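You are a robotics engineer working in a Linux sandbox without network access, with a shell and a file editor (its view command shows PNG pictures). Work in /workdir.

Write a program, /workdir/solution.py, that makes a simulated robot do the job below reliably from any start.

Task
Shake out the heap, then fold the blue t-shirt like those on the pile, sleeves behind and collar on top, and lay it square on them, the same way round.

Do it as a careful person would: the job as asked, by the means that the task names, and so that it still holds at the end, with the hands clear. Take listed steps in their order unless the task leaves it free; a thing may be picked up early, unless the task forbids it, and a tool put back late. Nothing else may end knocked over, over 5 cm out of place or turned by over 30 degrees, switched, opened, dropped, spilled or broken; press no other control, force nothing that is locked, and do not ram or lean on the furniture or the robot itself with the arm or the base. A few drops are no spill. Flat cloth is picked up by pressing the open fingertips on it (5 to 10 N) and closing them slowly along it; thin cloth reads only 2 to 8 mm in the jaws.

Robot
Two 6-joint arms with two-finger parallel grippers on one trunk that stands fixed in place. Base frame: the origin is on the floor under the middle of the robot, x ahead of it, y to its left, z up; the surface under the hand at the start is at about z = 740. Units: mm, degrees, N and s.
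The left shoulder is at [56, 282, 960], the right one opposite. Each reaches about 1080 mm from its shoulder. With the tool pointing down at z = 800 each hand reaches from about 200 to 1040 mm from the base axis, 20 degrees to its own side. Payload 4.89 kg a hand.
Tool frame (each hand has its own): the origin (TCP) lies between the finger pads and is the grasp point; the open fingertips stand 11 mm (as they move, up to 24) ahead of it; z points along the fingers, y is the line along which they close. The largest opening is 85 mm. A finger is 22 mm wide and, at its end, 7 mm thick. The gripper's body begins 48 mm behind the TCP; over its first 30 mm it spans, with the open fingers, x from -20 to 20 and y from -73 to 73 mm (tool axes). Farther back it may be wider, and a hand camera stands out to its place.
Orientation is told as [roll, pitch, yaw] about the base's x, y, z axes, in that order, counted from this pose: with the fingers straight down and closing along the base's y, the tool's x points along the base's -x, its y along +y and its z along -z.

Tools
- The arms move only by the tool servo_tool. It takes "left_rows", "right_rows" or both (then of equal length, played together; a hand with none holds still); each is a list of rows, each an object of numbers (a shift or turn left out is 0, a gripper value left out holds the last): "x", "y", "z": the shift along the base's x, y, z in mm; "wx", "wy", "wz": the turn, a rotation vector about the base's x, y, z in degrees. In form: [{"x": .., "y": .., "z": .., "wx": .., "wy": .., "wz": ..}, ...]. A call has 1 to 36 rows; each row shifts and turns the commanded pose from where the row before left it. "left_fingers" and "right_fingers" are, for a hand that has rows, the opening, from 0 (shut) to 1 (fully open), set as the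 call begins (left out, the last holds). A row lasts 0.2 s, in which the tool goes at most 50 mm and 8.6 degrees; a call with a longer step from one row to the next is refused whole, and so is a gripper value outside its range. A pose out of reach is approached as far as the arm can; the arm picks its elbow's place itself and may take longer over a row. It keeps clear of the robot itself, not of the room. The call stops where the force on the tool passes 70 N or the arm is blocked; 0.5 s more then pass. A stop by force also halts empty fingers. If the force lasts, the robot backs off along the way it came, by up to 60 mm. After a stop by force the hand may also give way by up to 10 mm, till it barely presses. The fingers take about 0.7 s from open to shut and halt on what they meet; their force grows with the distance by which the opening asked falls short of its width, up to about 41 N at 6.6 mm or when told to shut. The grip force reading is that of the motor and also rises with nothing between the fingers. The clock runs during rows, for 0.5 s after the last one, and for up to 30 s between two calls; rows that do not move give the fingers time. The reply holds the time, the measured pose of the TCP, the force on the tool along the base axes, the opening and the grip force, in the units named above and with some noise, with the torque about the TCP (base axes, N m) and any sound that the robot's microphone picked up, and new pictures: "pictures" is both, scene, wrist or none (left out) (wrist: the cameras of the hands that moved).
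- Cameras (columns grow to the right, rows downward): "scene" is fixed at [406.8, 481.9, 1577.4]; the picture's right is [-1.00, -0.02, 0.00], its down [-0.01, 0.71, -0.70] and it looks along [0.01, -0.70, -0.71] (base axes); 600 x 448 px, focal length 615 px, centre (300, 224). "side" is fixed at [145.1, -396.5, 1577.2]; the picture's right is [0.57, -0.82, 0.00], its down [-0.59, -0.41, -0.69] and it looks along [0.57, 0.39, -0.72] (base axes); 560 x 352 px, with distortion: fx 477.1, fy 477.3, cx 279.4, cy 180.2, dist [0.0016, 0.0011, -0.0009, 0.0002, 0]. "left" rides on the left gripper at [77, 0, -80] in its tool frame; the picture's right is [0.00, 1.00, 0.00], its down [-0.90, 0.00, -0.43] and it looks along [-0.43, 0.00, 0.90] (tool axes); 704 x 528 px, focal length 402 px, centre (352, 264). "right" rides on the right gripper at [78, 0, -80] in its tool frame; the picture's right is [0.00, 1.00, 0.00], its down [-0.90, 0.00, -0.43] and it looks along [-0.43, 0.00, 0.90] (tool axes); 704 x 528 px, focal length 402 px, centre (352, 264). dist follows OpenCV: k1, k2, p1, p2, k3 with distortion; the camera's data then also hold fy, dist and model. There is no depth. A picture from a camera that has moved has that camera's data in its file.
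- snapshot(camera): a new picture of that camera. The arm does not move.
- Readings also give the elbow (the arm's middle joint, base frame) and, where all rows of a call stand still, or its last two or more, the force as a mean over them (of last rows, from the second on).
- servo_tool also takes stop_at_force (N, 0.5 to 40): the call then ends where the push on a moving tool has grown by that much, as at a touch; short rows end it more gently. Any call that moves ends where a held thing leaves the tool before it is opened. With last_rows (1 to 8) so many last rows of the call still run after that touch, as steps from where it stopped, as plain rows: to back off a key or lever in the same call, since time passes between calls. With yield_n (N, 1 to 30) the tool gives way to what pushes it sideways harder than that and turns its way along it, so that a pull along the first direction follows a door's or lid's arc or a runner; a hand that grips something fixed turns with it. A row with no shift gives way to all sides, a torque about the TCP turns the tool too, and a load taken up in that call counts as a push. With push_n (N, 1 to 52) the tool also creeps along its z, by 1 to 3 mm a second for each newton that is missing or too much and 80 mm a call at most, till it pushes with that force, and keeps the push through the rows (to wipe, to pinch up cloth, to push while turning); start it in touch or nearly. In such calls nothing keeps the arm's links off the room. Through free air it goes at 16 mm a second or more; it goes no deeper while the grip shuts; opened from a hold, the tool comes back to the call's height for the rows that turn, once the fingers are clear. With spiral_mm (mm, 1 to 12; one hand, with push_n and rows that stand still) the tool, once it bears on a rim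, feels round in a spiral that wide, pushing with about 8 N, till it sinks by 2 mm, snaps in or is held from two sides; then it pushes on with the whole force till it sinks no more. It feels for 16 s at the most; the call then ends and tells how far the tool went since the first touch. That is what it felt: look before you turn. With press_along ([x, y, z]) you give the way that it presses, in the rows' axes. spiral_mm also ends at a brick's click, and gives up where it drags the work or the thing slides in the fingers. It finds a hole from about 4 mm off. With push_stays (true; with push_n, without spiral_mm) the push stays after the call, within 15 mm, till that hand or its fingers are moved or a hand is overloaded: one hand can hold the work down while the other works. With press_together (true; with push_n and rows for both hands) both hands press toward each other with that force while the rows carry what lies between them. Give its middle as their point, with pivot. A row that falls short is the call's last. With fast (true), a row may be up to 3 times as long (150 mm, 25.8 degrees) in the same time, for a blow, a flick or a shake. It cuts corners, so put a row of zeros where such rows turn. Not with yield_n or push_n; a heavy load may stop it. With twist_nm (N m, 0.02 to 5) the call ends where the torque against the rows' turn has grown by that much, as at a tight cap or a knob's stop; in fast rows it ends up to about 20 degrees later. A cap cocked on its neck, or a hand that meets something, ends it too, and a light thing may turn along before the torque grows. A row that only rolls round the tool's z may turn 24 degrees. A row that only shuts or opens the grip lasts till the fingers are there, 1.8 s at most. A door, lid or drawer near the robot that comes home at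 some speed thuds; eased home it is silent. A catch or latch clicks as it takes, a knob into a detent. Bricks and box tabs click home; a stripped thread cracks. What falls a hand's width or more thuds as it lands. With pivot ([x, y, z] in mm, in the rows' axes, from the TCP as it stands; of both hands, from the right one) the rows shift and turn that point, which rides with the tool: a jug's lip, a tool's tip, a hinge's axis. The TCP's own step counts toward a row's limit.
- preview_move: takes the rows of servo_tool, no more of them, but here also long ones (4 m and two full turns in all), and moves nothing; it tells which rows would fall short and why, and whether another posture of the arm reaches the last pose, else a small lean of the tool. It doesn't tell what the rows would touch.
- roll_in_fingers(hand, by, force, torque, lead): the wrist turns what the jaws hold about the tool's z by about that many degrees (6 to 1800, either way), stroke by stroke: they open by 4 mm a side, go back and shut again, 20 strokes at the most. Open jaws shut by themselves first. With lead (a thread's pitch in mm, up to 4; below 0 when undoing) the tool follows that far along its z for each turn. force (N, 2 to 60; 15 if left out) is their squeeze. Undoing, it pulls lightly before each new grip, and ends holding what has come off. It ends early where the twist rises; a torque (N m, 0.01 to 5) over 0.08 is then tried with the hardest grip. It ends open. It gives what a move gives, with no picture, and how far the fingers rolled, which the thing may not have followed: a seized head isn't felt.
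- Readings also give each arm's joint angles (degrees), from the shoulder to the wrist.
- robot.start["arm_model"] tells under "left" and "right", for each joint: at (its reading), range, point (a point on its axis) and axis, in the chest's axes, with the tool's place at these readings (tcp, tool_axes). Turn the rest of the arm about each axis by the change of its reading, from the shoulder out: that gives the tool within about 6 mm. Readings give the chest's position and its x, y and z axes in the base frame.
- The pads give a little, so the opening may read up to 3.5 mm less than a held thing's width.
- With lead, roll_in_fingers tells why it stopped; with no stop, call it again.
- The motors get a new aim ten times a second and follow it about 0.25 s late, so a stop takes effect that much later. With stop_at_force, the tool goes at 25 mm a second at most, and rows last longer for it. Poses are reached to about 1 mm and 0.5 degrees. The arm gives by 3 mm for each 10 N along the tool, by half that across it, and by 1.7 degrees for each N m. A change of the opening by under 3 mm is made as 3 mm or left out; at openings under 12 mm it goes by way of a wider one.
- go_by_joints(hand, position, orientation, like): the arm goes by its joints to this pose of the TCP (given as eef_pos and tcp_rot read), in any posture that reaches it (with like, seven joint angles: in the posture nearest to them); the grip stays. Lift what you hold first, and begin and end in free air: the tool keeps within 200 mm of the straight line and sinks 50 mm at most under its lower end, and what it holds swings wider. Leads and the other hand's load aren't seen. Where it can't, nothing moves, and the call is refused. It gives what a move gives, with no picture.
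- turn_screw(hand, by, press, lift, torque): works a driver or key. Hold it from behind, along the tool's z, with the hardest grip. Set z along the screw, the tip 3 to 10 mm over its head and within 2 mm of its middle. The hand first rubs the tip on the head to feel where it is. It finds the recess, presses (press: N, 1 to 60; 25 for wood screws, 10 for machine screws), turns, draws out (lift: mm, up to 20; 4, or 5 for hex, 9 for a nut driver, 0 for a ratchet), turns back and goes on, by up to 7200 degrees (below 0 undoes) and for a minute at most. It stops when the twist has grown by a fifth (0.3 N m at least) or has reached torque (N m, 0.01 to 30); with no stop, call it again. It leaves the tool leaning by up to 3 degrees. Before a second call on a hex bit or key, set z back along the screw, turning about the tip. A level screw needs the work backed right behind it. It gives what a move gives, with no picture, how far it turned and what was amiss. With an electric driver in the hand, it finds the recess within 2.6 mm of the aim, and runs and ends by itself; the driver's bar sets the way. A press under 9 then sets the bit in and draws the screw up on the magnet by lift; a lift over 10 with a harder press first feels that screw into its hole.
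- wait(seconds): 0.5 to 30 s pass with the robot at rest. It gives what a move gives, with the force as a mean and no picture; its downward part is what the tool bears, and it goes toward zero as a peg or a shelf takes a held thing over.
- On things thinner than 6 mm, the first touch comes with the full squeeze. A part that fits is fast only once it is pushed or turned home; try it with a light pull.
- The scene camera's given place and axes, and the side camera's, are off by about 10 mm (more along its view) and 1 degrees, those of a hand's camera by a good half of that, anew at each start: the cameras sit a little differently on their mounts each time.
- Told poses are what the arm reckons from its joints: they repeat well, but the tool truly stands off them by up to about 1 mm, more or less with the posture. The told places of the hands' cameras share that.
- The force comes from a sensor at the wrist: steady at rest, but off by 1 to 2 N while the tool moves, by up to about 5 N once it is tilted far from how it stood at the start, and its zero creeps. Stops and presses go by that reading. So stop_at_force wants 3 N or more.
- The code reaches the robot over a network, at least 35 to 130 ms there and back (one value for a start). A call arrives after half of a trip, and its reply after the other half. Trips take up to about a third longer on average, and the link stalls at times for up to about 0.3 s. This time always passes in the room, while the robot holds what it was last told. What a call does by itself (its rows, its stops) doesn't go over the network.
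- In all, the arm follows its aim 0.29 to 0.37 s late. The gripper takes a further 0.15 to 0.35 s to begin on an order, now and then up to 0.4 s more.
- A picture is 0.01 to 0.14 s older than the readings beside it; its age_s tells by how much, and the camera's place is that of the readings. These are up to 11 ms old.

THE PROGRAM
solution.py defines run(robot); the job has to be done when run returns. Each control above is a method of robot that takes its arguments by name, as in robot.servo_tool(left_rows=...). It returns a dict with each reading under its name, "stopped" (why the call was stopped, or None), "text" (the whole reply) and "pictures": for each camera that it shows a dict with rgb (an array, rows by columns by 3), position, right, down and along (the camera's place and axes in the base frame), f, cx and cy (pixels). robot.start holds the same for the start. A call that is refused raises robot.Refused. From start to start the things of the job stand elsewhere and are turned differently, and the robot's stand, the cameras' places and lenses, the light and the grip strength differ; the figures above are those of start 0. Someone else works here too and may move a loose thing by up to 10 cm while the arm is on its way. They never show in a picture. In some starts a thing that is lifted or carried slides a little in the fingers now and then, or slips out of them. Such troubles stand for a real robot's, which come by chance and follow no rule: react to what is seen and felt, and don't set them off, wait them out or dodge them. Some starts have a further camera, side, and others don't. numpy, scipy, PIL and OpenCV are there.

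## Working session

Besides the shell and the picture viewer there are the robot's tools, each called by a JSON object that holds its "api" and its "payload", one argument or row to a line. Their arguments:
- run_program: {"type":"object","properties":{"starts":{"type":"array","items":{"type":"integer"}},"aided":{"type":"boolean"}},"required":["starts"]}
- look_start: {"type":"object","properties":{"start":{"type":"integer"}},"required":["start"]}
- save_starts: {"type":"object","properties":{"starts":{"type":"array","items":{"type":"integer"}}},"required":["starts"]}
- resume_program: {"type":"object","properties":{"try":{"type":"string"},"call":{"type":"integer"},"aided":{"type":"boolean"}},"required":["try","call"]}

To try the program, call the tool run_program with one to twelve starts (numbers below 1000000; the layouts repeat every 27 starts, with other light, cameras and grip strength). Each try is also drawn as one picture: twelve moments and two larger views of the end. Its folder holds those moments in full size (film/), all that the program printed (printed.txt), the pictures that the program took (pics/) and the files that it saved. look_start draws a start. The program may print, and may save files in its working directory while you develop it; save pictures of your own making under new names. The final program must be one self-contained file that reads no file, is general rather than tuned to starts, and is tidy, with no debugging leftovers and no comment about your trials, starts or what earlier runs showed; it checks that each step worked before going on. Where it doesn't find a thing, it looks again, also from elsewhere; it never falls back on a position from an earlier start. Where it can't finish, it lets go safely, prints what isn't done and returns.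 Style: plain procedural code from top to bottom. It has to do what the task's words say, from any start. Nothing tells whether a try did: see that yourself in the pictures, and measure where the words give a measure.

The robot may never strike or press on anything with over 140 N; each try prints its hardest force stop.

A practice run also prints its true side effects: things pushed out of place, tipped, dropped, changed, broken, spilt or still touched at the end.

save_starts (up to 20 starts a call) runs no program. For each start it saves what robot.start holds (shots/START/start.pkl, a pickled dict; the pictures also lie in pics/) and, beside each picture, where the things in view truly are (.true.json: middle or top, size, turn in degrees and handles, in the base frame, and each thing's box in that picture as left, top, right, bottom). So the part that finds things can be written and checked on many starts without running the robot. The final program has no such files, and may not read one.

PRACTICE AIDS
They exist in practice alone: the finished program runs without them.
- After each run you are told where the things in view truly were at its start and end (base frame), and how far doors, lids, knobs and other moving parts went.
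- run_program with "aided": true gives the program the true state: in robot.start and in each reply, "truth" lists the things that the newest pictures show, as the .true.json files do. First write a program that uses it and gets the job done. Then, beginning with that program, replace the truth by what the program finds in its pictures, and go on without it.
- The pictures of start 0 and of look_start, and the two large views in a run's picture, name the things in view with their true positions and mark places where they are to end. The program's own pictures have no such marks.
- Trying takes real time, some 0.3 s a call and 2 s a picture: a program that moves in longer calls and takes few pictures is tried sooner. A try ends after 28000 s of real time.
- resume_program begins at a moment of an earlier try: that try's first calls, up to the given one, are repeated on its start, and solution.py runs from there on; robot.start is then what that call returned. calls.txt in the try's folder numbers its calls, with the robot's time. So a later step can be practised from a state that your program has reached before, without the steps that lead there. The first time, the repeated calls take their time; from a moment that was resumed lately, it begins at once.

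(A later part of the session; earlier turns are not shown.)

View /workdir/dev/ov_scene0.png

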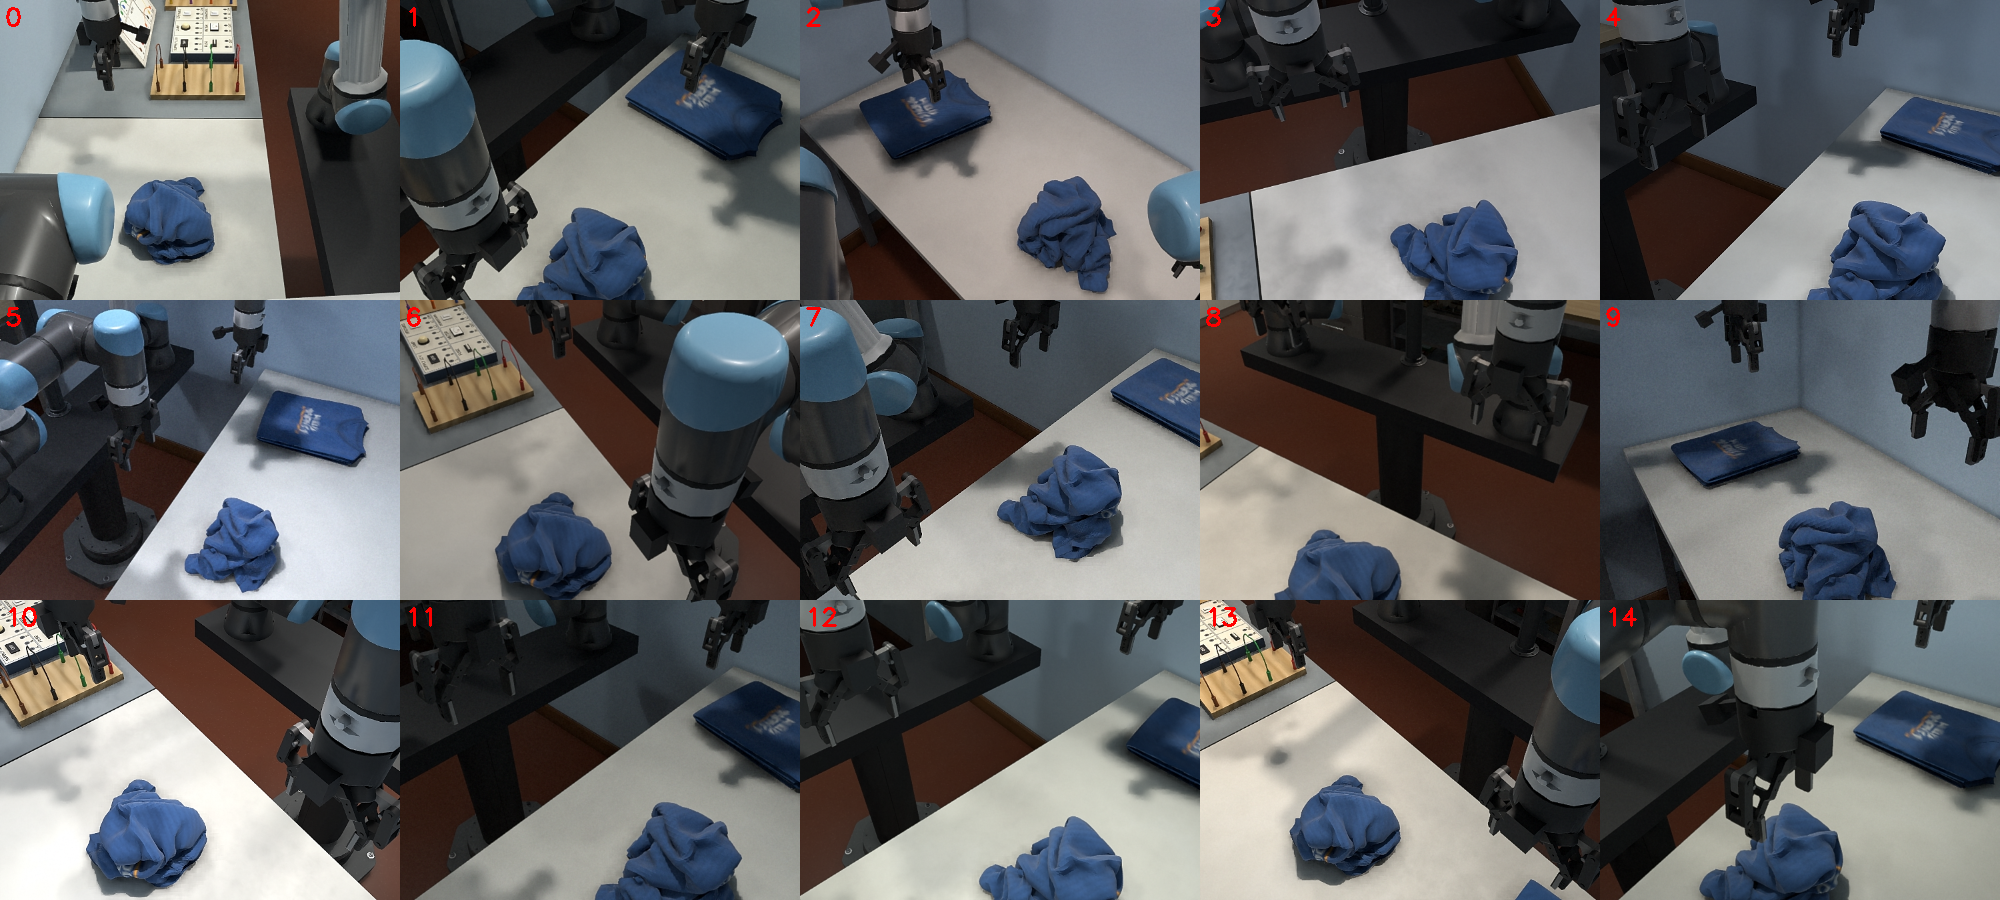

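View /workdir/dev/ov_side0.png

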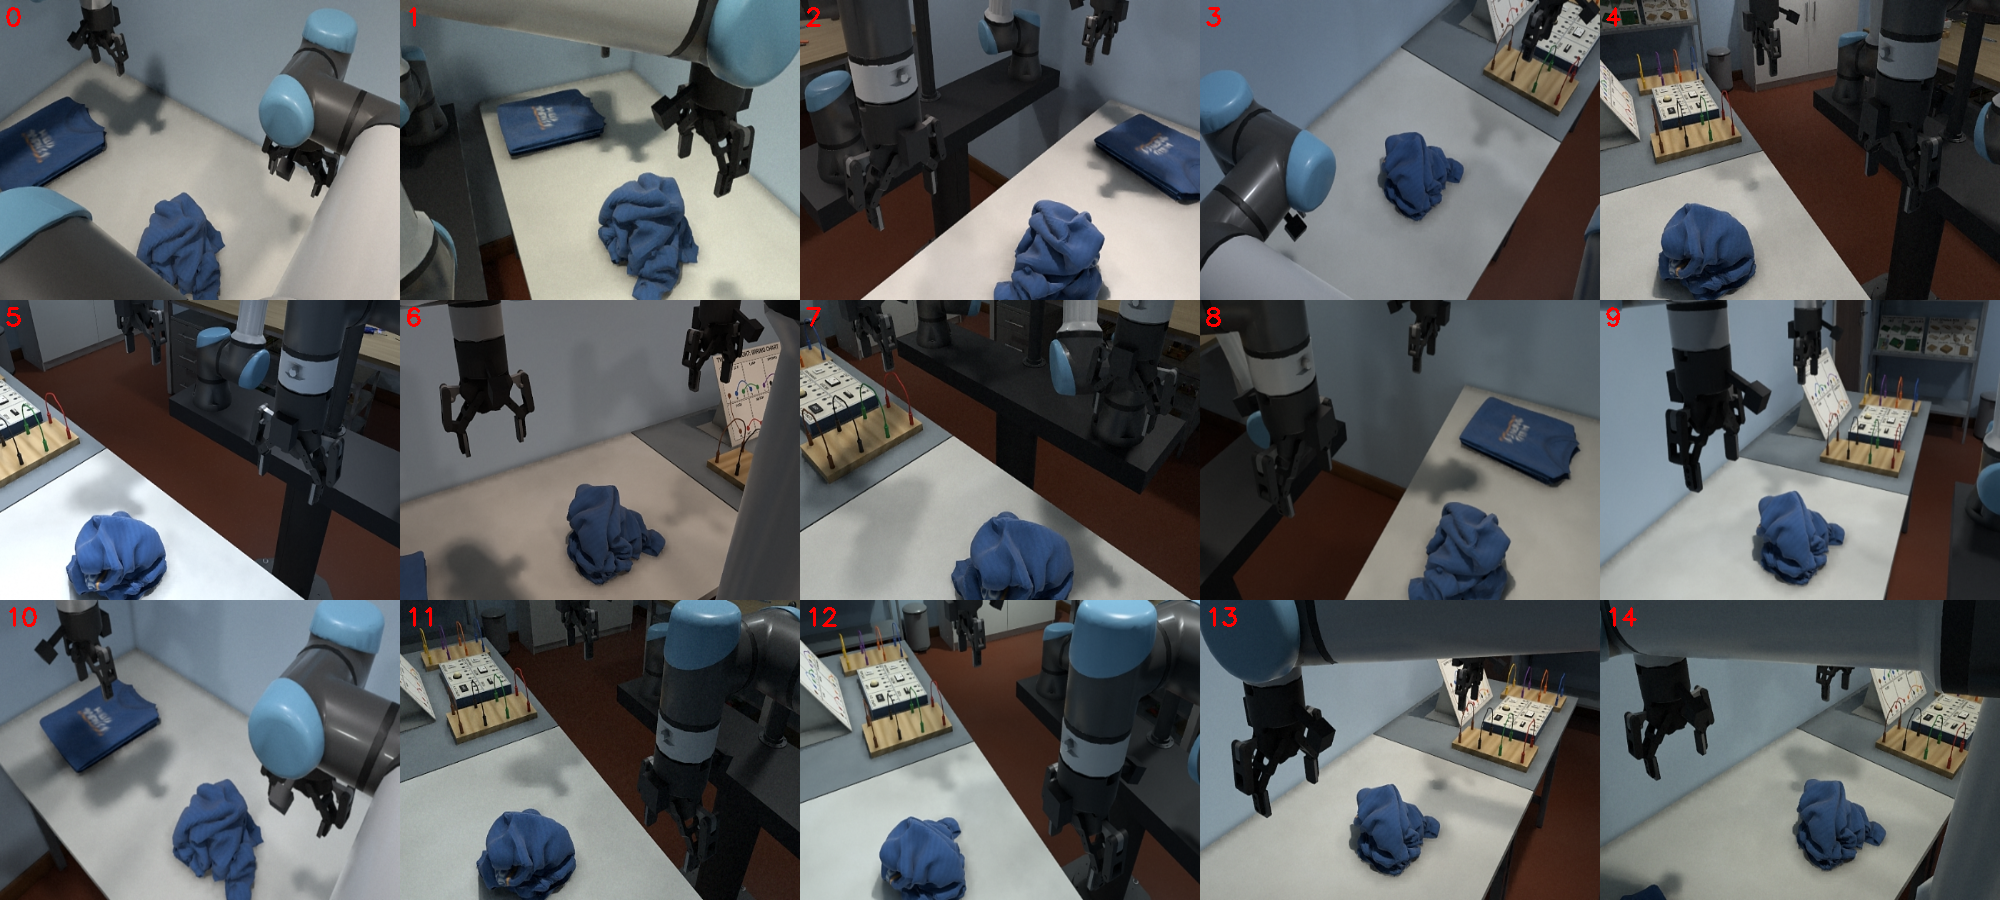

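View /workdir/dev/ov_left0.png

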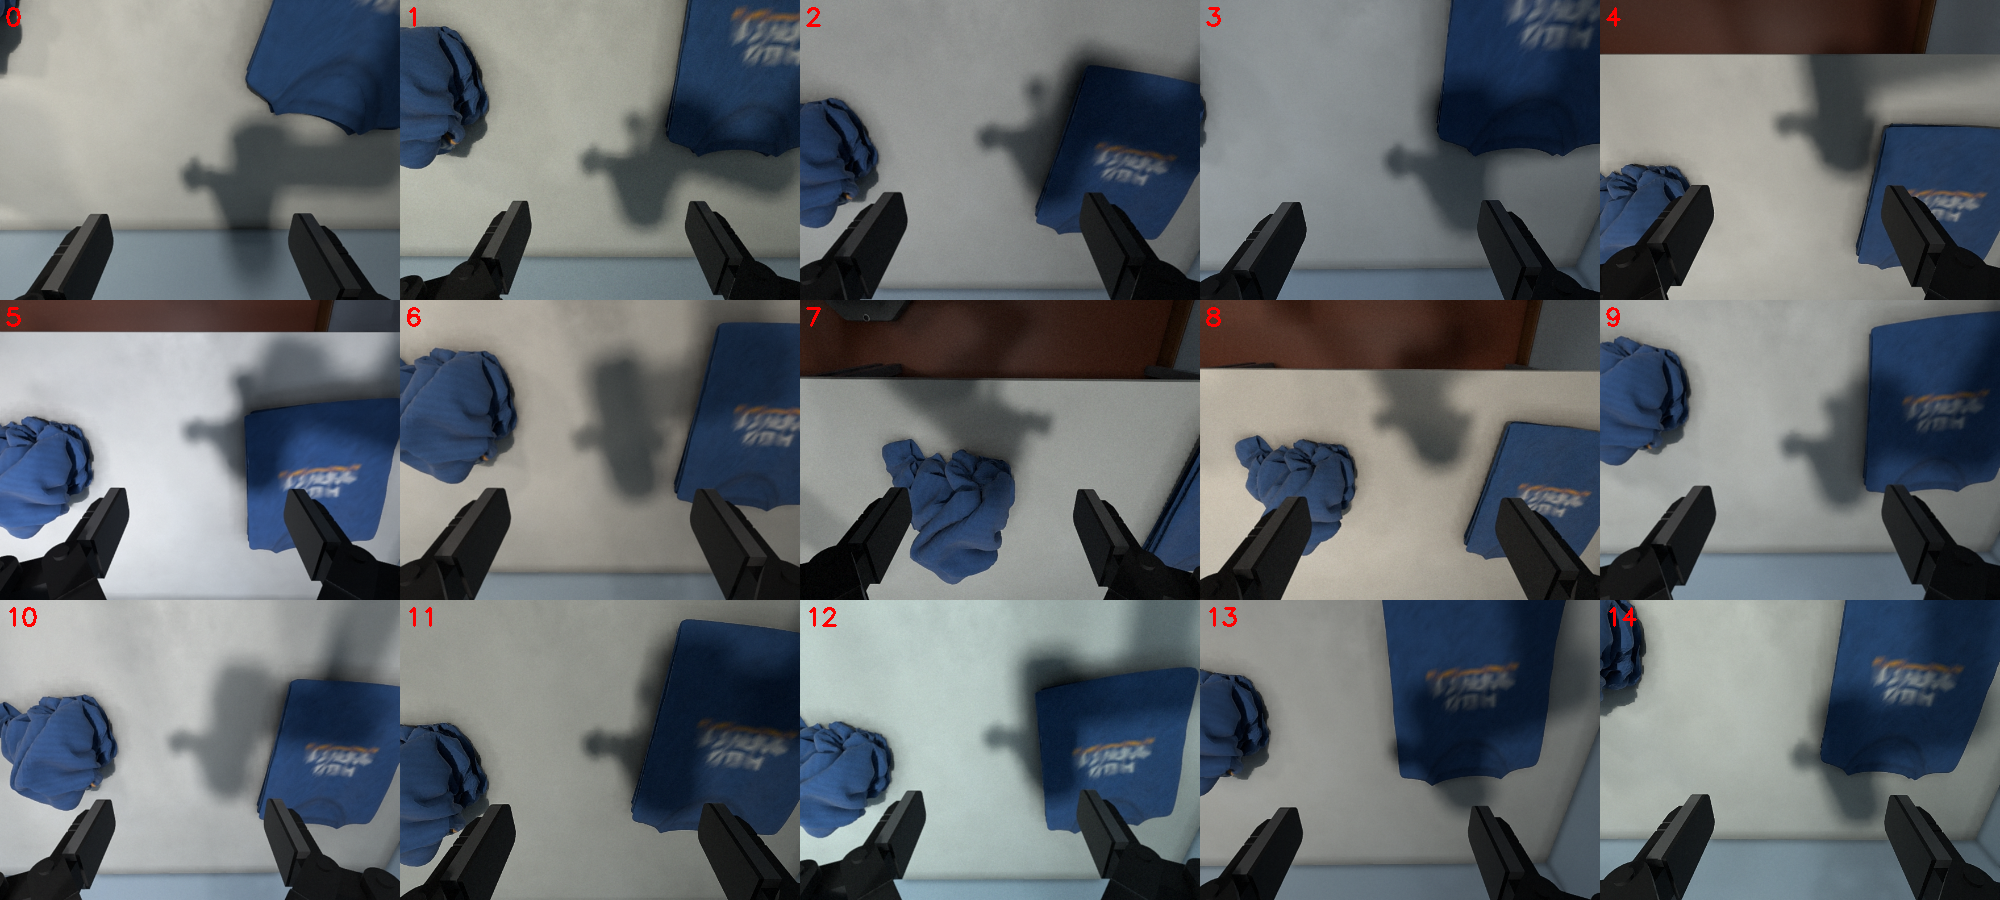

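```bash
cd /workdir; cat > dev/base.py <<'E'
import time, pickle
import numpy as np
import cv2
from scipy.spatial.transform import Rotation as Rot

HANDS = ("left", "right")
DOWN = np.diag([-1.0, 1.0, -1.0])
S = {}


def rpy(roll=0.0, pitch=0.0, yaw=0.0):
    return Rot.from_euler("xyz", [roll, pitch, yaw], degrees=True).as_matrix() @ DOWN


def pos(h):
    return np.array(S["r"][h + "_eef_pos"], float)


def rot(h):
    return rpy(*S["r"][h + "_tcp_rot"])


def note(r, tag=""):
    S["r"] = r
    S["n"] = S.get("n", 0) + 1
    print(S["n"], tag, "t=%.1f real=%.0f" % (r["time_s"], time.time() - S["t0"]), "stop:", r.get("stopped"))
    for h in HANDS:
        print("    ", h, r[h + "_eef_pos"], r[h + "_tcp_rot"], "F", r[h + "_contact_force"], "w", r[h + "_gripper_width"], r[h + "_finger_force"], r[h + "_joint angles"])
    for t in r.get("truth") or []:
        if t["name"] == "blue t-shirt":
            print("     truth", t)
    return r


def begin(robot):
    S.clear()
    S["robot"] = robot
    S["t0"] = time.time()
    note(robot.start, "start")


def rows_between(p0, R0, p1, R1, n):
    w = Rot.from_matrix(R1 @ R0.T).as_rotvec(degrees=True) / n
    d = (np.asarray(p1, float) - p0) / n
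    return [dict(x=float(d[0]), y=float(d[1]), z=float(d[2]), wx=float(w[0]), wy=float(w[1]), wz=float(w[2]))] * n


def path(left=None, right=None, step=45.0, turn=8.0, tag="", lf=None, rf=None, rest=0, **kw):
    """left/right: lists of (p, R) waypoints, of equal length."""
    goals = {h: g for h, g in (("left", left), ("right", right)) if g is not None}
    cur = {h: (pos(h), rot(h)) for h in goals}
    rows = {h: [] for h in goals}
    for i in range(len(next(iter(goals.values())))):
        nxt = {h: (np.asarray(g[i][0], float) if g[i][0] is not None else cur[h][0], g[i][1] if g[i][1] is not None else cur[h][1]) for h, g in goals.items()}
        n = 1
        for h in goals:
            a = np.degrees(Rot.from_matrix(nxt[h][1] @ cur[h][1].T).magnitude())
            n = max(n, int(np.ceil(np.linalg.norm(nxt[h][0] - cur[h][0]) / step)), int(np.ceil(a / turn)))
        for h in goals:
            rows[h] += rows_between(*cur[h], *nxt[h], n)
        cur = nxt
    for h in goals:
        rows[h] += [dict(x=0.0)] * rest
    total = len(next(iter(rows.values())))
    pics = kw.pop("pictures", None)
    for a in range(0, total, 36):
        args = {h + "_rows": rows[h][a:a + 36] for h in goals}
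        if lf is not None: args["left_fingers"] = lf
        if rf is not None: args["right_fingers"] = rf
        if pics and a + 36 >= total: args["pictures"] = pics
        r = note(S["robot"].servo_tool(**args, **kw), tag)
        if r["stopped"]:
            print(r["text"])
            break
    return r


def go(h, p=None, R=None, f=None, **kw):
    return path(**{h: [(p, R)], h[0] + "f": f}, **kw)


def snap(c, name=None):
    r = S["robot"].snapshot(camera=c)
    p = r["pictures"][c]
    S["k"] = S.get("k", 0) + 1
    pickle.dump(dict(p, truth=r.get("truth"), reading={k: v for k, v in S["r"].items() if k != "pictures"}), open("v_%s.pkl" % (name or "%02d_%s" % (S["k"], c)), "wb"))
    print("snap", c, name, "real=%.0f" % (time.time() - S["t0"]), [t for t in r.get("truth") or [] if t["name"] == "blue t-shirt"])
    return p
E
cat > dev/e1.py <<'E'
def run(robot):
    begin(robot)
    path(left=[([430, 350, 1400], rpy(0, 10, 0))], right=[([430, -150, 1400], rpy(0, 10, 0))], tag="survey")
    print(S["r"]["text"])
    snap("left"); snap("right")
    r = robot.snapshot(camera="scene"); print(r.keys(), r["text"])
    path(left=[([430, 520, 1150], rpy(0, 10, 0))], right=[([450, -90, 1150], rpy(0, 10, 0))], tag="survey2")
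    snap("left"); snap("right")
    go("right", [600, -300, 790], rpy())
    go("right", [600, -300, 720], rpy(), stop_at_force=5, tag="touch")
    print(S["r"]["text"])
    go("right", [600, -300, 950], rpy())
    go("right", [520, -60, 950], rpy())
    go("right", [520, -60, 830], rpy(), tag="into heap")
    path(right=[(None, None)], rf=0.0, rest=5, tag="shut")
    snap("right")
    go("right", [480, -60, 1500], rpy(), tag="lift", step=40)
    go("left", [400, 500, 1150], rpy(0, -45, -90), tag="look")
    snap("left"); snap("scene"); snap("side")
E
cat dev/base.py dev/e1.py > solution.py
```

```text
(no output)
```

{"api": "run_program", "payload": {
  "starts": [0],
  "aided": true
}}

```text
start 0: the program ran to its end; ended at 27 s after 19 calls; force stops 0; side effects: work tee is still touched; picture: runs/004_start0/film.png
truly, at the start (base frame, mm): blue t-shirt middle [502.0, -75.0, 784.0], its own corners (two of the hem, then the upper outer ends) [[410.0, -94.0, 744.0], [510.0, -54.0, 742.0], [437.0, -212.0, 752.0], [427.0, -23.0, 741.0]], the middle of its top edge [616.0, -94.0, 744.0], 12% lying open; folded blue t-shirt middle [530.0, 508.0, 769.0], turned -105.0 degrees; folded blue t-shirt middle [544.0, 514.0, 749.0], turned -107.0 degrees
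truly, at the end (base frame, mm): blue t-shirt middle [477.0, -54.0, 1218.0], its own corners (two of the hem, then the upper outer ends) [[410.0, -94.0, 1104.0], [461.0, -40.0, 1153.0], [520.0, -99.0, 1065.0], [399.0, -34.0, 1028.0]], the middle of its top edge [526.0, 11.0, 1065.0], 8% lying open; folded blue t-shirt middle [530.0, 508.0, 769.0], turned -105.0 degrees; folded blue t-shirt middle [544.0, 514.0, 749.0], turned -107.0 degrees
 [439.0, -213.0, 752.0], [426.0, -23.0, 741.0]], 'lies_open': 0.12, 'neck': [617.0, -94.0, 744.0]}]
10 lift t=23.4 real=63 stop: None
     left [429.3, 520.0, 1149.6] [0.1, 10.7, 0.1] F [-0.2, -0.7, 0.2] w 85.2 0.1 [-31.9, -11.6, 0.0, 97.6, 77.0, 95.7, -31.3]
     right [484.6, -60.4, 1407.4] [-0.1, -0.3, 0.1] F [-0.3, -0.3, -0.4] w 6.3 26.0 [26.4, 32.0, 0.0, 1.1, 33.4, 90.2, 26.3]
     truth {'name': 'blue t-shirt', 'centre': [477.0, -53.0, 1219.0], 'corners': [[368.0, -93.0, 1150.0], [513.0, -129.0, 1147.0], [553.0, 4.0, 1124.0], [452.0, 60.0, 1071.0]], 'top_z': 1425.0, 'own_corners': [[410.0, -93.0, 1104.0], [461.0, -39.0, 1154.0], [522.0, -95.0, 1065.0], [402.0, -32.0, 1028.0]], 'lies_open': 0.08, 'neck': [524.0, 16.0, 1066.0]}
11 look t=26.7 real=79 stop: None
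     left [399.6, 500.6, 1149.6] [0.2, -45.0, -90.2] F [-0.3, 2.7, 1.6] w 85.2 0.1 [-55.0, -9.3, 0.0, 98.6, 50.0, 66.1, -153.9]
     right [484.7, -60.5, 1406.6] [-0.1, -0.2, 0.0] F [-0.1, -0.2, -0.6] w 6.3 25.2 [26.4, 32.0, 0.0, 1.2, 33.3, 90.2, 26.4]
     truth {'name': 'blue t-shirt', 'centre': [477.0, -54.0, 1218.0], 'corners': [[366.0, -95.0, 1150.0], [513.0, -131.0, 1146.0], [553.0, 9.0, 1064.0], [451.0, 57.0, 1069.0]], 'top_z': 1425.0, 'own_corners': [[411.0, -94.0, 1104.0], [461.0, -40.0, 1153.0], [520.0, -98.0, 1065.0], [399.0, -34.0, 1028.0]], 'lies_open': 0.08, 'neck': [526.0, 11.0, 1065.0]}
snap left None real=81 [{'name': 'blue t-shirt', 'centre': [477.0, -54.0, 1218.0], 'corners': [[366.0, -95.0, 1150.0], [512.0, -132.0, 1146.0], [552.0, 9.0, 1064.0], [451.0, 57.0, 1069.0]], 'top_z': 1425.0, 'own_corners': [[410.0, -94.0, 1104.0], [461.0, -40.0, 1153.0], [520.0, -99.0, 1065.0], [400.0, -34.0, 1028.0]], 'lies_open': 0.08, 'neck': [526.0, 11.0, 1065.0]}]
snap scene None real=82 [{'name': 'blue t-shirt', 'centre': [477.0, -54.0, 1218.0], 'corners': [[366.0, -95.0, 1150.0], [512.0, -132.0, 1146.0], [552.0, 9.0, 1064.0], [451.0, 57.0, 1069.0]], 'top_z': 1425.0, 'own_corners': [[410.0, -94.0, 1104.0], [461.0, -40.0, 1153.0], [520.0, -99.0, 1065.0], [399.0, -34.0, 1028.0]], 'lies_open': 0.08, 'neck': [526.0, 11.0, 1065.0]}]
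snap side None real=83 [{'name': 'blue t-shirt', 'centre': [477.0, -54.0, 1218.0], 'corners': [[366.0, -95.0, 1150.0], [512.0, -132.0, 1146.0], [552.0, 9.0, 1064.0], [451.0, 57.0, 1069.0]], 'top_z': 1425.0, 'own_corners': [[410.0, -94.0, 1104.0], [461.0, -40.0, 1153.0], [520.0, -99.0, 1065.0], [399.0, -34.0, 1028.0]], 'lies_open': 0.08, 'neck': [526.0, 11.0, 1065.0]}]
```

```bash
cd /workdir; ls runs/004_start0 runs/004_start0/*/; cat runs/004_start0/calls.txt | cut -c1-200; grep -v truth runs/004_start0/printed.txt | cut -c1-220
```

```text
runs/004_start0:
calls.txt
film
film.png
pics
printed.txt
solution.py
v_01_left.pkl
v_02_right.pkl
v_03_left.pkl
v_04_right.pkl
v_05_right.pkl
v_06_left.pkl
v_07_scene.pkl
v_08_side.pkl

runs/004_start0/film/:
00_0s.png
01_3s.png
02_3s.png
03_8s.png
04_14s.png
05_14s.png
06_19s.png
07_19s.png
08_27s.png
09_27s.png
10_27s.png
11_27s.png

runs/004_start0/pics/:
000_left.json
000_left.png
000_right.json
000_right.png
000_scene.json
000_scene.png
000_side.json
000_side.png
002_left.json
002_left.png
003_right.json
003_right.png
004_scene.json
004_scene.png
006_left.json
006_left.png
007_right.json
007_right.png
017_right.json
017_right.png
021_left.json
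021_left.png
022_scene.json
022_scene.png
023_side.json
023_side.png
1 2.7 s servo_tool
2 2.8 s snapshot
3 2.9 s snapshot
4 3.0 s snapshot
5 5.2 s servo_tool
6 5.3 s snapshot
7 5.4 s snapshot
8 8.1 s servo_tool
9 10.6 s servo_tool
10 12.3 s servo_tool
11 14.3 s servo_tool
12 15.5 s servo_tool
13 19.4 s servo_tool
14 19.5 s snapshot
15 23.4 s servo_tool
16 26.7 s servo_tool
17 26.8 s snapshot
18 26.9 s snapshot
19 26.9 s snapshot
1 start t=0.0 real=0 stop: None
     left [659.9, 270.9, 1042.6] [0.0, 0.0, 0.0] F [0.0, 0.0, 0.0] w 85.2 0.0 [1.4, 16.4, 0.0, 85.8, 102.3, 90.0, 1.4]
     right [636.1, -292.1, 1033.2] [0.0, 0.0, 0.0] F [0.0, 0.0, 0.0] w 85.2 0.1 [-0.6, 13.0, 0.0, 91.7, 104.6, 90.0, -0.6]
2 survey t=2.7 real=1 stop: None
     left [429.7, 350.1, 1400.0] [-0.1, 9.4, 0.0] F [-0.3, -1.0, 0.3] w 85.2 0.0 [-9.2, 1.4, 0.0, 45.1, 37.1, 91.4, -9.1]
     right [430.3, -150.0, 1400.6] [-0.3, 9.4, 0.0] F [-0.3, -0.5, 0.0] w 85.2 0.2 [17.7, 13.9, 0.0, 30.0, 34.8, 87.4, 17.5]
time_s: 2.7
left_eef_pos: [429.7, 350.1, 1400.0]
left_tcp_rot: [-0.1, 9.4, 0.0]
left_contact_force: [-0.3, -1.0, 0.3]
left_torque: [0.13, 0.0, -0.04]
left_gripper_width: 85.2
left_finger_force: 0.0
left_joint angles: [-9.2, 1.4, 0.0, 45.1, 37.1, 91.4, -9.1]
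left_elbow: [71.1, 415.0, 1384.9]
right_eef_pos: [430.3, -150.0, 1400.6]
right_tcp_rot: [-0.3, 9.4, 0.0]
right_contact_force: [-0.3, -0.5, 0.0]
right_torque: [0.08, -0.04, 0.0]
right_gripper_width: 85.2
right_finger_force: 0.2
right_joint angles: [17.7, 13.9, 0.0, 30.0, 34.8, 87.4, 17.5]
right_elbow: [155.2, -382.0, 1373.0]
left joints allow a turn about the tool's z of: [160.0, -180.0]
right joints allow a turn about the tool's z of: [150.0, -190.0]
chest position: [0.1, 0.1, 960.0]
chest axes: [[1.0, 0.0, -0.0002], [0.0, 1.0, 0.0], [0.0002, 0.0, 1.0]]
snap left None real=2 [{'name': 'blue t-shirt', 'centre': [502.0, -75.0, 784.0], 'corners': [[404.0, -14.0, 743.0], [455.0, -229.0, 747.0], [598.0, -165.0, 742.0], [556.0, 8.0, 802.0]], 'top_z': 884.0, 'own_corners': [[4
snap right None real=3 [{'name': 'blue t-shirt', 'centre': [502.0, -75.0, 784.0], 'corners': [[404.0, -14.0, 743.0], [455.0, -229.0, 747.0], [598.0, -165.0, 742.0], [556.0, 8.0, 802.0]], 'top_z': 884.0, 'own_corners': [[
3 survey2 t=5.2 real=4 stop: None
     left [429.7, 520.4, 1149.5] [0.0, 10.7, 0.1] F [0.5, -0.5, 0.3] w 85.2 0.2 [-31.9, -11.5, 0.0, 97.6, 76.9, 95.7, -31.3]
     right [449.7, -89.7, 1149.8] [0.4, 10.8, 0.1] F [-0.1, -0.8, 0.4] w 85.2 0.1 [22.8, 5.2, 0.0, 81.7, 77.1, 85.5, 22.3]
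snap left None real=5 [{'name': 'blue t-shirt', 'centre': [502.0, -75.0, 784.0], 'corners': [[404.0, -14.0, 743.0], [455.0, -229.0, 747.0], [598.0, -165.0, 742.0], [556.0, 8.0, 802.0]], 'top_z': 884.0, 'own_corners': [[4
snap right None real=6 [{'name': 'blue t-shirt', 'centre': [502.0, -75.0, 784.0], 'corners': [[404.0, -14.0, 743.0], [455.0, -229.0, 747.0], [598.0, -165.0, 742.0], [556.0, 8.0, 802.0]], 'top_z': 884.0, 'own_corners': [[
4  t=8.1 real=7 stop: None
     left [429.6, 520.1, 1149.7] [0.1, 10.7, 0.1] F [-0.7, -0.7, -0.1] w 85.2 0.1 [-31.8, -11.6, 0.0, 97.7, 77.0, 95.7, -31.3]
     right [599.3, -300.1, 789.4] [-0.1, 0.1, 0.1] F [0.1, -0.5, 0.8] w 85.2 0.1 [-1.5, 27.0, 0.0, 114.6, 141.6, 90.1, -1.6]
5 touch t=10.6 real=8 stop: stopped in row 2 (right hand): the force on the tool changed by as much as was asked; the commanded pose now lies on the row's line, as far along as the tool got
     left [429.8, 519.9, 1149.7] [0.1, 10.7, 0.1] F [0.1, -0.7, 0.1] w 85.2 0.1 [-31.8, -11.6, 0.0, 97.6, 77.0, 95.7, -31.3]
     right [600.7, -300.0, 751.2] [-0.1, -0.1, 0.1] F [0.2, 0.1, 1.9] w 85.2 0.2 [-1.4, 31.7, 0.0, 115.3, 147.1, 90.1, -1.5]
time_s: 10.6
left_eef_pos: [429.8, 519.9, 1149.7]
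left_tcp_rot: [0.1, 10.7, 0.1]
left_contact_force: [0.1, -0.7, 0.1]
left_torque: [0.07, 0.01, -0.03]
left_gripper_width: 85.2
left_finger_force: 0.1
left_joint angles: [-31.8, -11.6, 0.0, 97.6, 77.0, 95.7, -31.3]
left_elbow: [-8.8, 369.2, 1376.0]
right_eef_pos: [600.7, -300.0, 751.2]
right_tcp_rot: [-0.1, -0.1, 0.1]
right_contact_force: [0.2, 0.1, 1.9]
right_torque: [0.01, -0.02, -0.01]
right_gripper_width: 85.2
right_finger_force: 0.2
right_joint angles: [-1.4, 31.7, 0.0, 115.3, 147.1, 90.1, -1.5]
right_elbow: [283.0, -418.9, 1322.1]
right joints allow a turn about the tool's z of: [170.0, -170.0]
chest position: [0.0, 0.1, 960.0]
chest axes: [[1.0, 0.0, 0.0], [0.0, 1.0, 0.0], [0.0, 0.0, 1.0]]
stopped in row 2 (right hand): the force on the tool changed by as much as was asked; the commanded pose now lies on the row's line, as far along as the tool got
time_s: 10.6
left_eef_pos: [429.8, 519.9, 1149.7]
left_tcp_rot: [0.1, 10.7, 0.1]
left_contact_force: [0.1, -0.7, 0.1]
left_torque: [0.07, 0.01, -0.03]
left_gripper_width: 85.2
left_finger_force: 0.1
left_joint angles: [-31.8, -11.6, 0.0, 97.6, 77.0, 95.7, -31.3]
left_elbow: [-8.8, 369.2, 1376.0]
right_eef_pos: [600.7, -300.0, 751.2]
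right_tcp_rot: [-0.1, -0.1, 0.1]
right_contact_force: [0.2, 0.1, 1.9]
right_torque: [0.01, -0.02, -0.01]
right_gripper_width: 85.2
right_finger_force: 0.2
right_joint angles: [-1.4, 31.7, 0.0, 115.3, 147.1, 90.1, -1.5]
right_elbow: [283.0, -418.9, 1322.1]
right joints allow a turn about the tool's z of: [170.0, -170.0]
chest position: [0.0, 0.1, 960.0]
chest axes: [[1.0, 0.0, 0.0], [0.0, 1.0, 0.0], [0.0, 0.0, 1.0]]
stopped in row 2 (right hand): the force on the tool changed by as much as was asked; the commanded pose now lies on the row's line, as far along as the tool got
6  t=12.3 real=9 stop: None
     left [429.4, 519.8, 1149.5] [0.1, 10.7, 0.1] F [-0.1, -0.4, 0.5] w 85.2 0.1 [-31.8, -11.6, 0.0, 97.6, 77.0, 95.7, -31.3]
     right [598.9, -299.8, 949.4] [-0.2, -0.3, -0.4] F [-0.2, -0.5, 0.0] w 85.2 0.1 [-1.4, 12.1, 0.0, 106.0, 118.4, 90.2, -1.0]
7  t=14.3 real=10 stop: None
     left [429.3, 520.1, 1149.4] [0.1, 10.7, 0.1] F [-0.1, -0.2, -0.1] w 85.2 0.1 [-31.8, -11.6, 0.0, 97.7, 77.0, 95.7, -31.3]
     right [520.5, -59.6, 950.2] [0.2, -0.1, 0.0] F [0.4, 0.1, 0.3] w 85.2 0.0 [24.7, 16.1, 0.0, 100.6, 117.0, 89.8, 24.7]
8 into heap t=15.5 real=13 stop: None
     left [429.3, 520.0, 1149.5] [0.1, 10.7, 0.1] F [-0.1, -0.4, 0.0] w 85.2 0.1 [-31.8, -11.6, 0.0, 97.7, 77.0, 95.7, -31.3]
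     right [520.7, -60.0, 829.8] [0.1, 0.3, 0.0] F [0.5, 0.0, 1.3] w 85.2 0.3 [24.7, 25.9, 0.0, 107.6, 133.3, 89.8, 24.6]
9 shut t=19.4 real=37 stop: None
     left [429.4, 519.9, 1149.5] [0.1, 10.7, 0.1] F [-0.1, -0.8, 0.2] w 85.2 0.1 [-31.8, -11.6, 0.0, 97.6, 77.0, 95.7, -31.3]
     right [520.5, -60.2, 830.1] [0.1, 0.2, 0.1] F [0.0, 0.3, 1.7] w 6.3 25.8 [24.7, 25.8, 0.0, 107.7, 133.4, 89.9, 24.6]
snap right None real=39 [{'name': 'blue t-shirt', 'centre': [503.0, -73.0, 777.0], 'corners': [[404.0, -13.0, 787.0], [458.0, -229.0, 747.0], [620.0, -134.0, 749.0], [565.0, 4.0, 787.0]], 'top_z': 859.0, 'own_corners': [
10 lift t=23.4 real=63 stop: None
     left [429.3, 520.0, 1149.6] [0.1, 10.7, 0.1] F [-0.2, -0.7, 0.2] w 85.2 0.1 [-31.9, -11.6, 0.0, 97.6, 77.0, 95.7, -31.3]
     right [484.6, -60.4, 1407.4] [-0.1, -0.3, 0.1] F [-0.3, -0.3, -0.4] w 6.3 26.0 [26.4, 32.0, 0.0, 1.1, 33.4, 90.2, 26.3]
11 look t=26.7 real=79 stop: None
     left [399.6, 500.6, 1149.6] [0.2, -45.0, -90.2] F [-0.3, 2.7, 1.6] w 85.2 0.1 [-55.0, -9.3, 0.0, 98.6, 50.0, 66.1, -153.9]
     right [484.7, -60.5, 1406.6] [-0.1, -0.2, 0.0] F [-0.1, -0.2, -0.6] w 6.3 25.2 [26.4, 32.0, 0.0, 1.2, 33.3, 90.2, 26.4]
snap left None real=81 [{'name': 'blue t-shirt', 'centre': [477.0, -54.0, 1218.0], 'corners': [[366.0, -95.0, 1150.0], [512.0, -132.0, 1146.0], [552.0, 9.0, 1064.0], [451.0, 57.0, 1069.0]], 'top_z': 1425.0, 'own_corners'
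snap scene None real=82 [{'name': 'blue t-shirt', 'centre': [477.0, -54.0, 1218.0], 'corners': [[366.0, -95.0, 1150.0], [512.0, -132.0, 1146.0], [552.0, 9.0, 1064.0], [451.0, 57.0, 1069.0]], 'top_z': 1425.0, 'own_corners
snap side None real=83 [{'name': 'blue t-shirt', 'centre': [477.0, -54.0, 1218.0], 'corners': [[366.0, -95.0, 1150.0], [512.0, -132.0, 1146.0], [552.0, 9.0, 1064.0], [451.0, 57.0, 1069.0]], 'top_z': 1425.0, 'own_corners'
```

View /workdir/runs/004_start0/film.png

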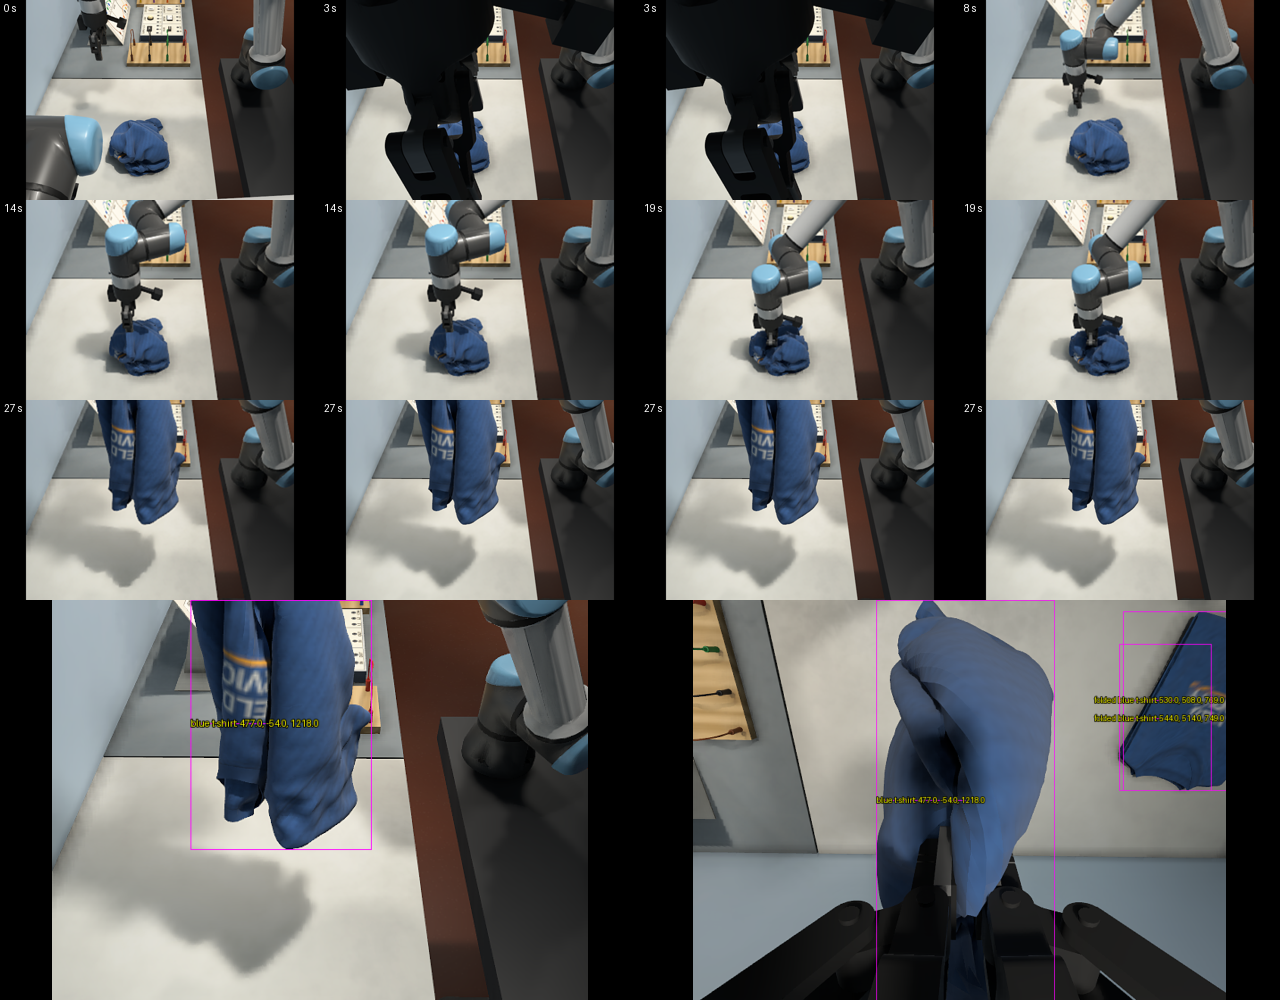

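```bash
cd /workdir; cat > dev/mont.py <<'E'
import sys, cv2, numpy as np, pickle
def load(f):
    if f.endswith('.pkl'): return pickle.load(open(f,'rb'))['rgb'][:,:,::-1]
    return cv2.imread(f)
def mont(files,out,cols=3,w=640,h=480):
    ims=[]
    for f in files:
        im=load(f) if isinstance(f,str) else f
        s=min(w/im.shape[1],h/im.shape[0]); im=cv2.resize(im,None,fx=s,fy=s,interpolation=cv2.INTER_AREA if s<1 else cv2.INTER_CUBIC)
        c=np.zeros((h,w,3),np.uint8); c[:im.shape[0],:im.shape[1]]=im[:h,:w]
        if isinstance(f,str): cv2.putText(c,f.split('/')[-1][:-4],(4,16),0,0.5,(0,255,255),1)
        ims.append(c)
    cols=min(cols,len(ims))
    while len(ims)%cols: ims.append(np.zeros_like(ims[0]))
    cv2.imwrite(out,np.vstack([np.hstack(ims[i:i+cols]) for i in range(0,len(ims),cols)]))
if __name__=='__main__':
    cols=int(sys.argv[1]); w=int(sys.argv[2])
    mont(sys.argv[3:],'/workdir/dev/m.png',cols,w,w*3//4)
E
python3 dev/mont.py 3 600 runs/004_start0/v_0[1-6]*.pkl
```

```text
(no output)
```

View /workdir/dev/m.png

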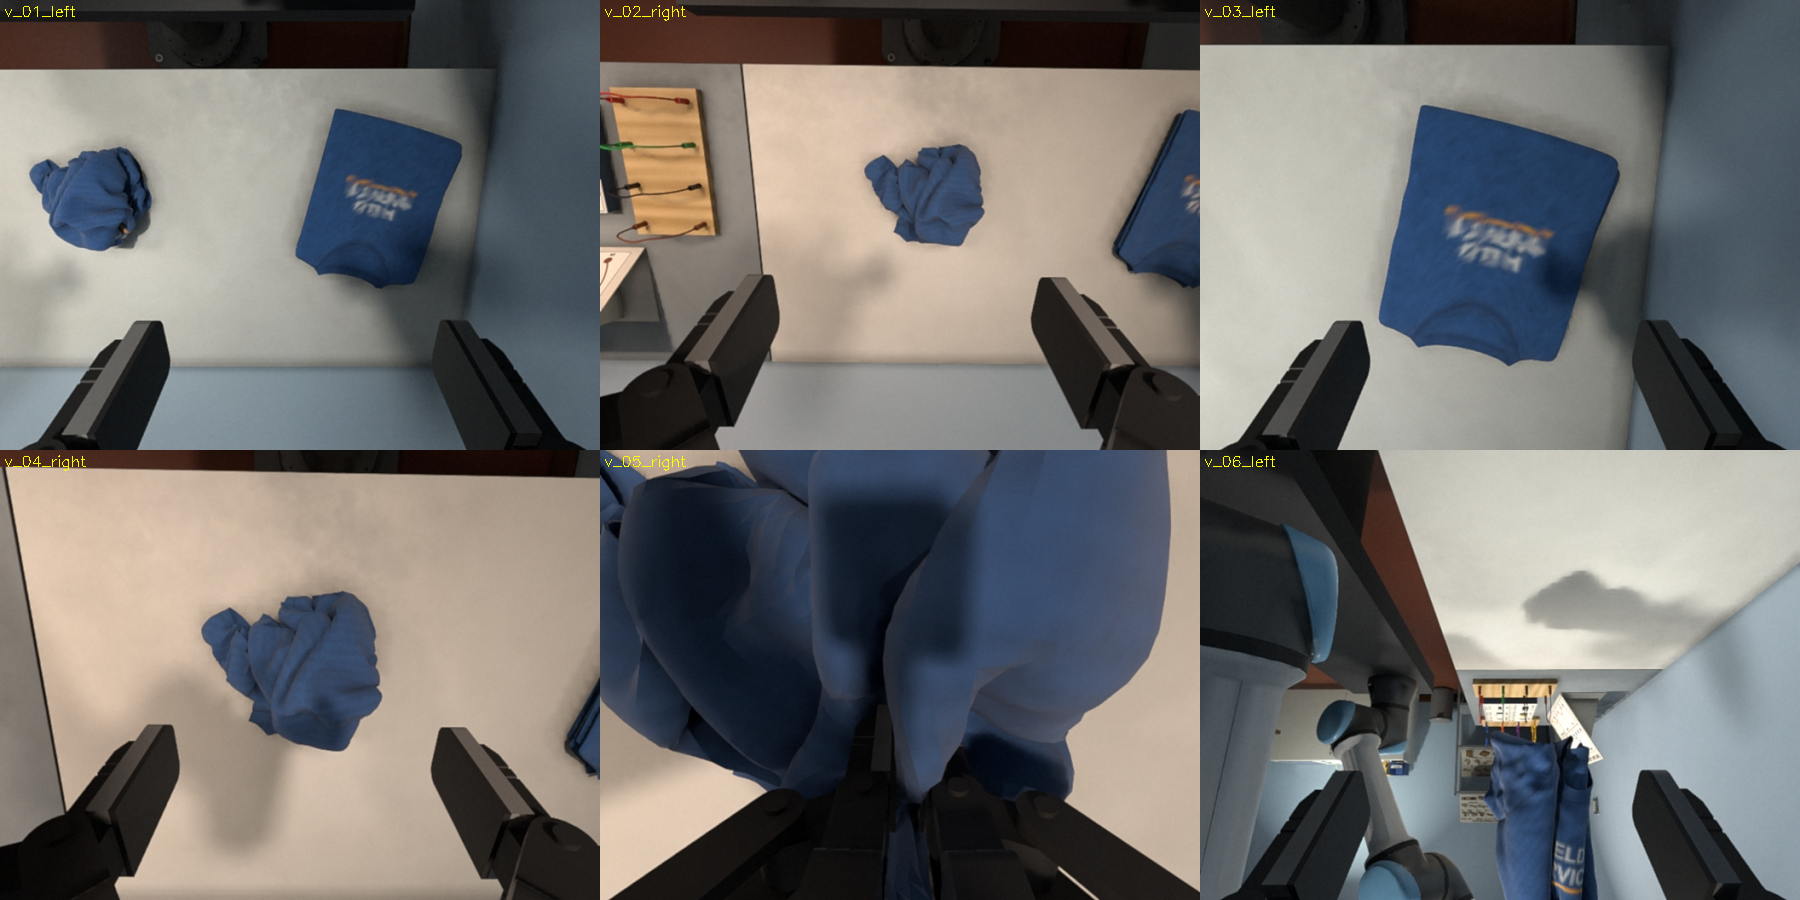

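```bash
cd /workdir; cat > dev/ortho.py <<'E'
import numpy as np, cv2, pickle, sys
def project(p, P):
    d=np.asarray(P,float)-p['position']
    z=d@p['along']
    return np.stack([p['cx']+p['f']*(d@p['right'])/z, p['cy']+p.get('fy',p['f'])*(d@p['down'])/z],-1), z
def ortho(p, z=740, x0=100,x1=1300,y0=-800,y1=1400,mm=2.0):
    # picture: up = +x, left = +y
    xs=np.arange(x1,x0,-mm); ys=np.arange(y1,y0,-mm)
    X,Y=np.meshgrid(xs,ys,indexing='ij')
    uv,d=project(p,np.stack([X,Y,np.full_like(X,z)],-1))
    uv[d<=0]=-100
    uv=(uv-0.5).astype(np.float32)
    im=cv2.remap(p['rgb'],uv[...,0],uv[...,1],cv2.INTER_LINEAR)
    return im
def grid(im,x1,y1,mm,step=100):
    im=im.copy(); H,W=im.shape[:2]
    for x in range(int(np.ceil((x1-H*mm)/step))*step,int(x1)+1,step):
        r=int(round((x1-x)/mm)); cv2.putText(im,str(x),(0,r+4),0,0.35,(0,255,255),1)
        for y in range(int(np.ceil((y1-W*mm)/step))*step,int(y1)+1,step):
            c=int(round((y1-y)/mm)); cv2.drawMarker(im,(c,r),(0,255,255),cv2.MARKER_CROSS,4,1)
    for y in range(int(np.ceil((y1-W*mm)/step))*step,int(y1)+1,step):
        c=int(round((y1-y)/mm)); cv2.putText(im,str(y),(c-12,10),0,0.35,(0,255,255),1)
    return im
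E
cat > dev/e2.py <<'E'
def run(robot):
    begin(robot)
    path(left=[([380, 330, 1400], rpy(0, 0, 0))], right=[([380, -170, 1400], rpy(0, 0, 0))], tag="survey")
    snap("left"); snap("right")
    path(left=[([400, 330, 1400], rpy(22, 0, 0))], right=[([400, -50, 1350], rpy(10, 0, 0))], tag="survey")
    snap("left"); snap("right")
E
cat dev/base.py dev/e2.py > solution.py
```

```text
(no output)
```

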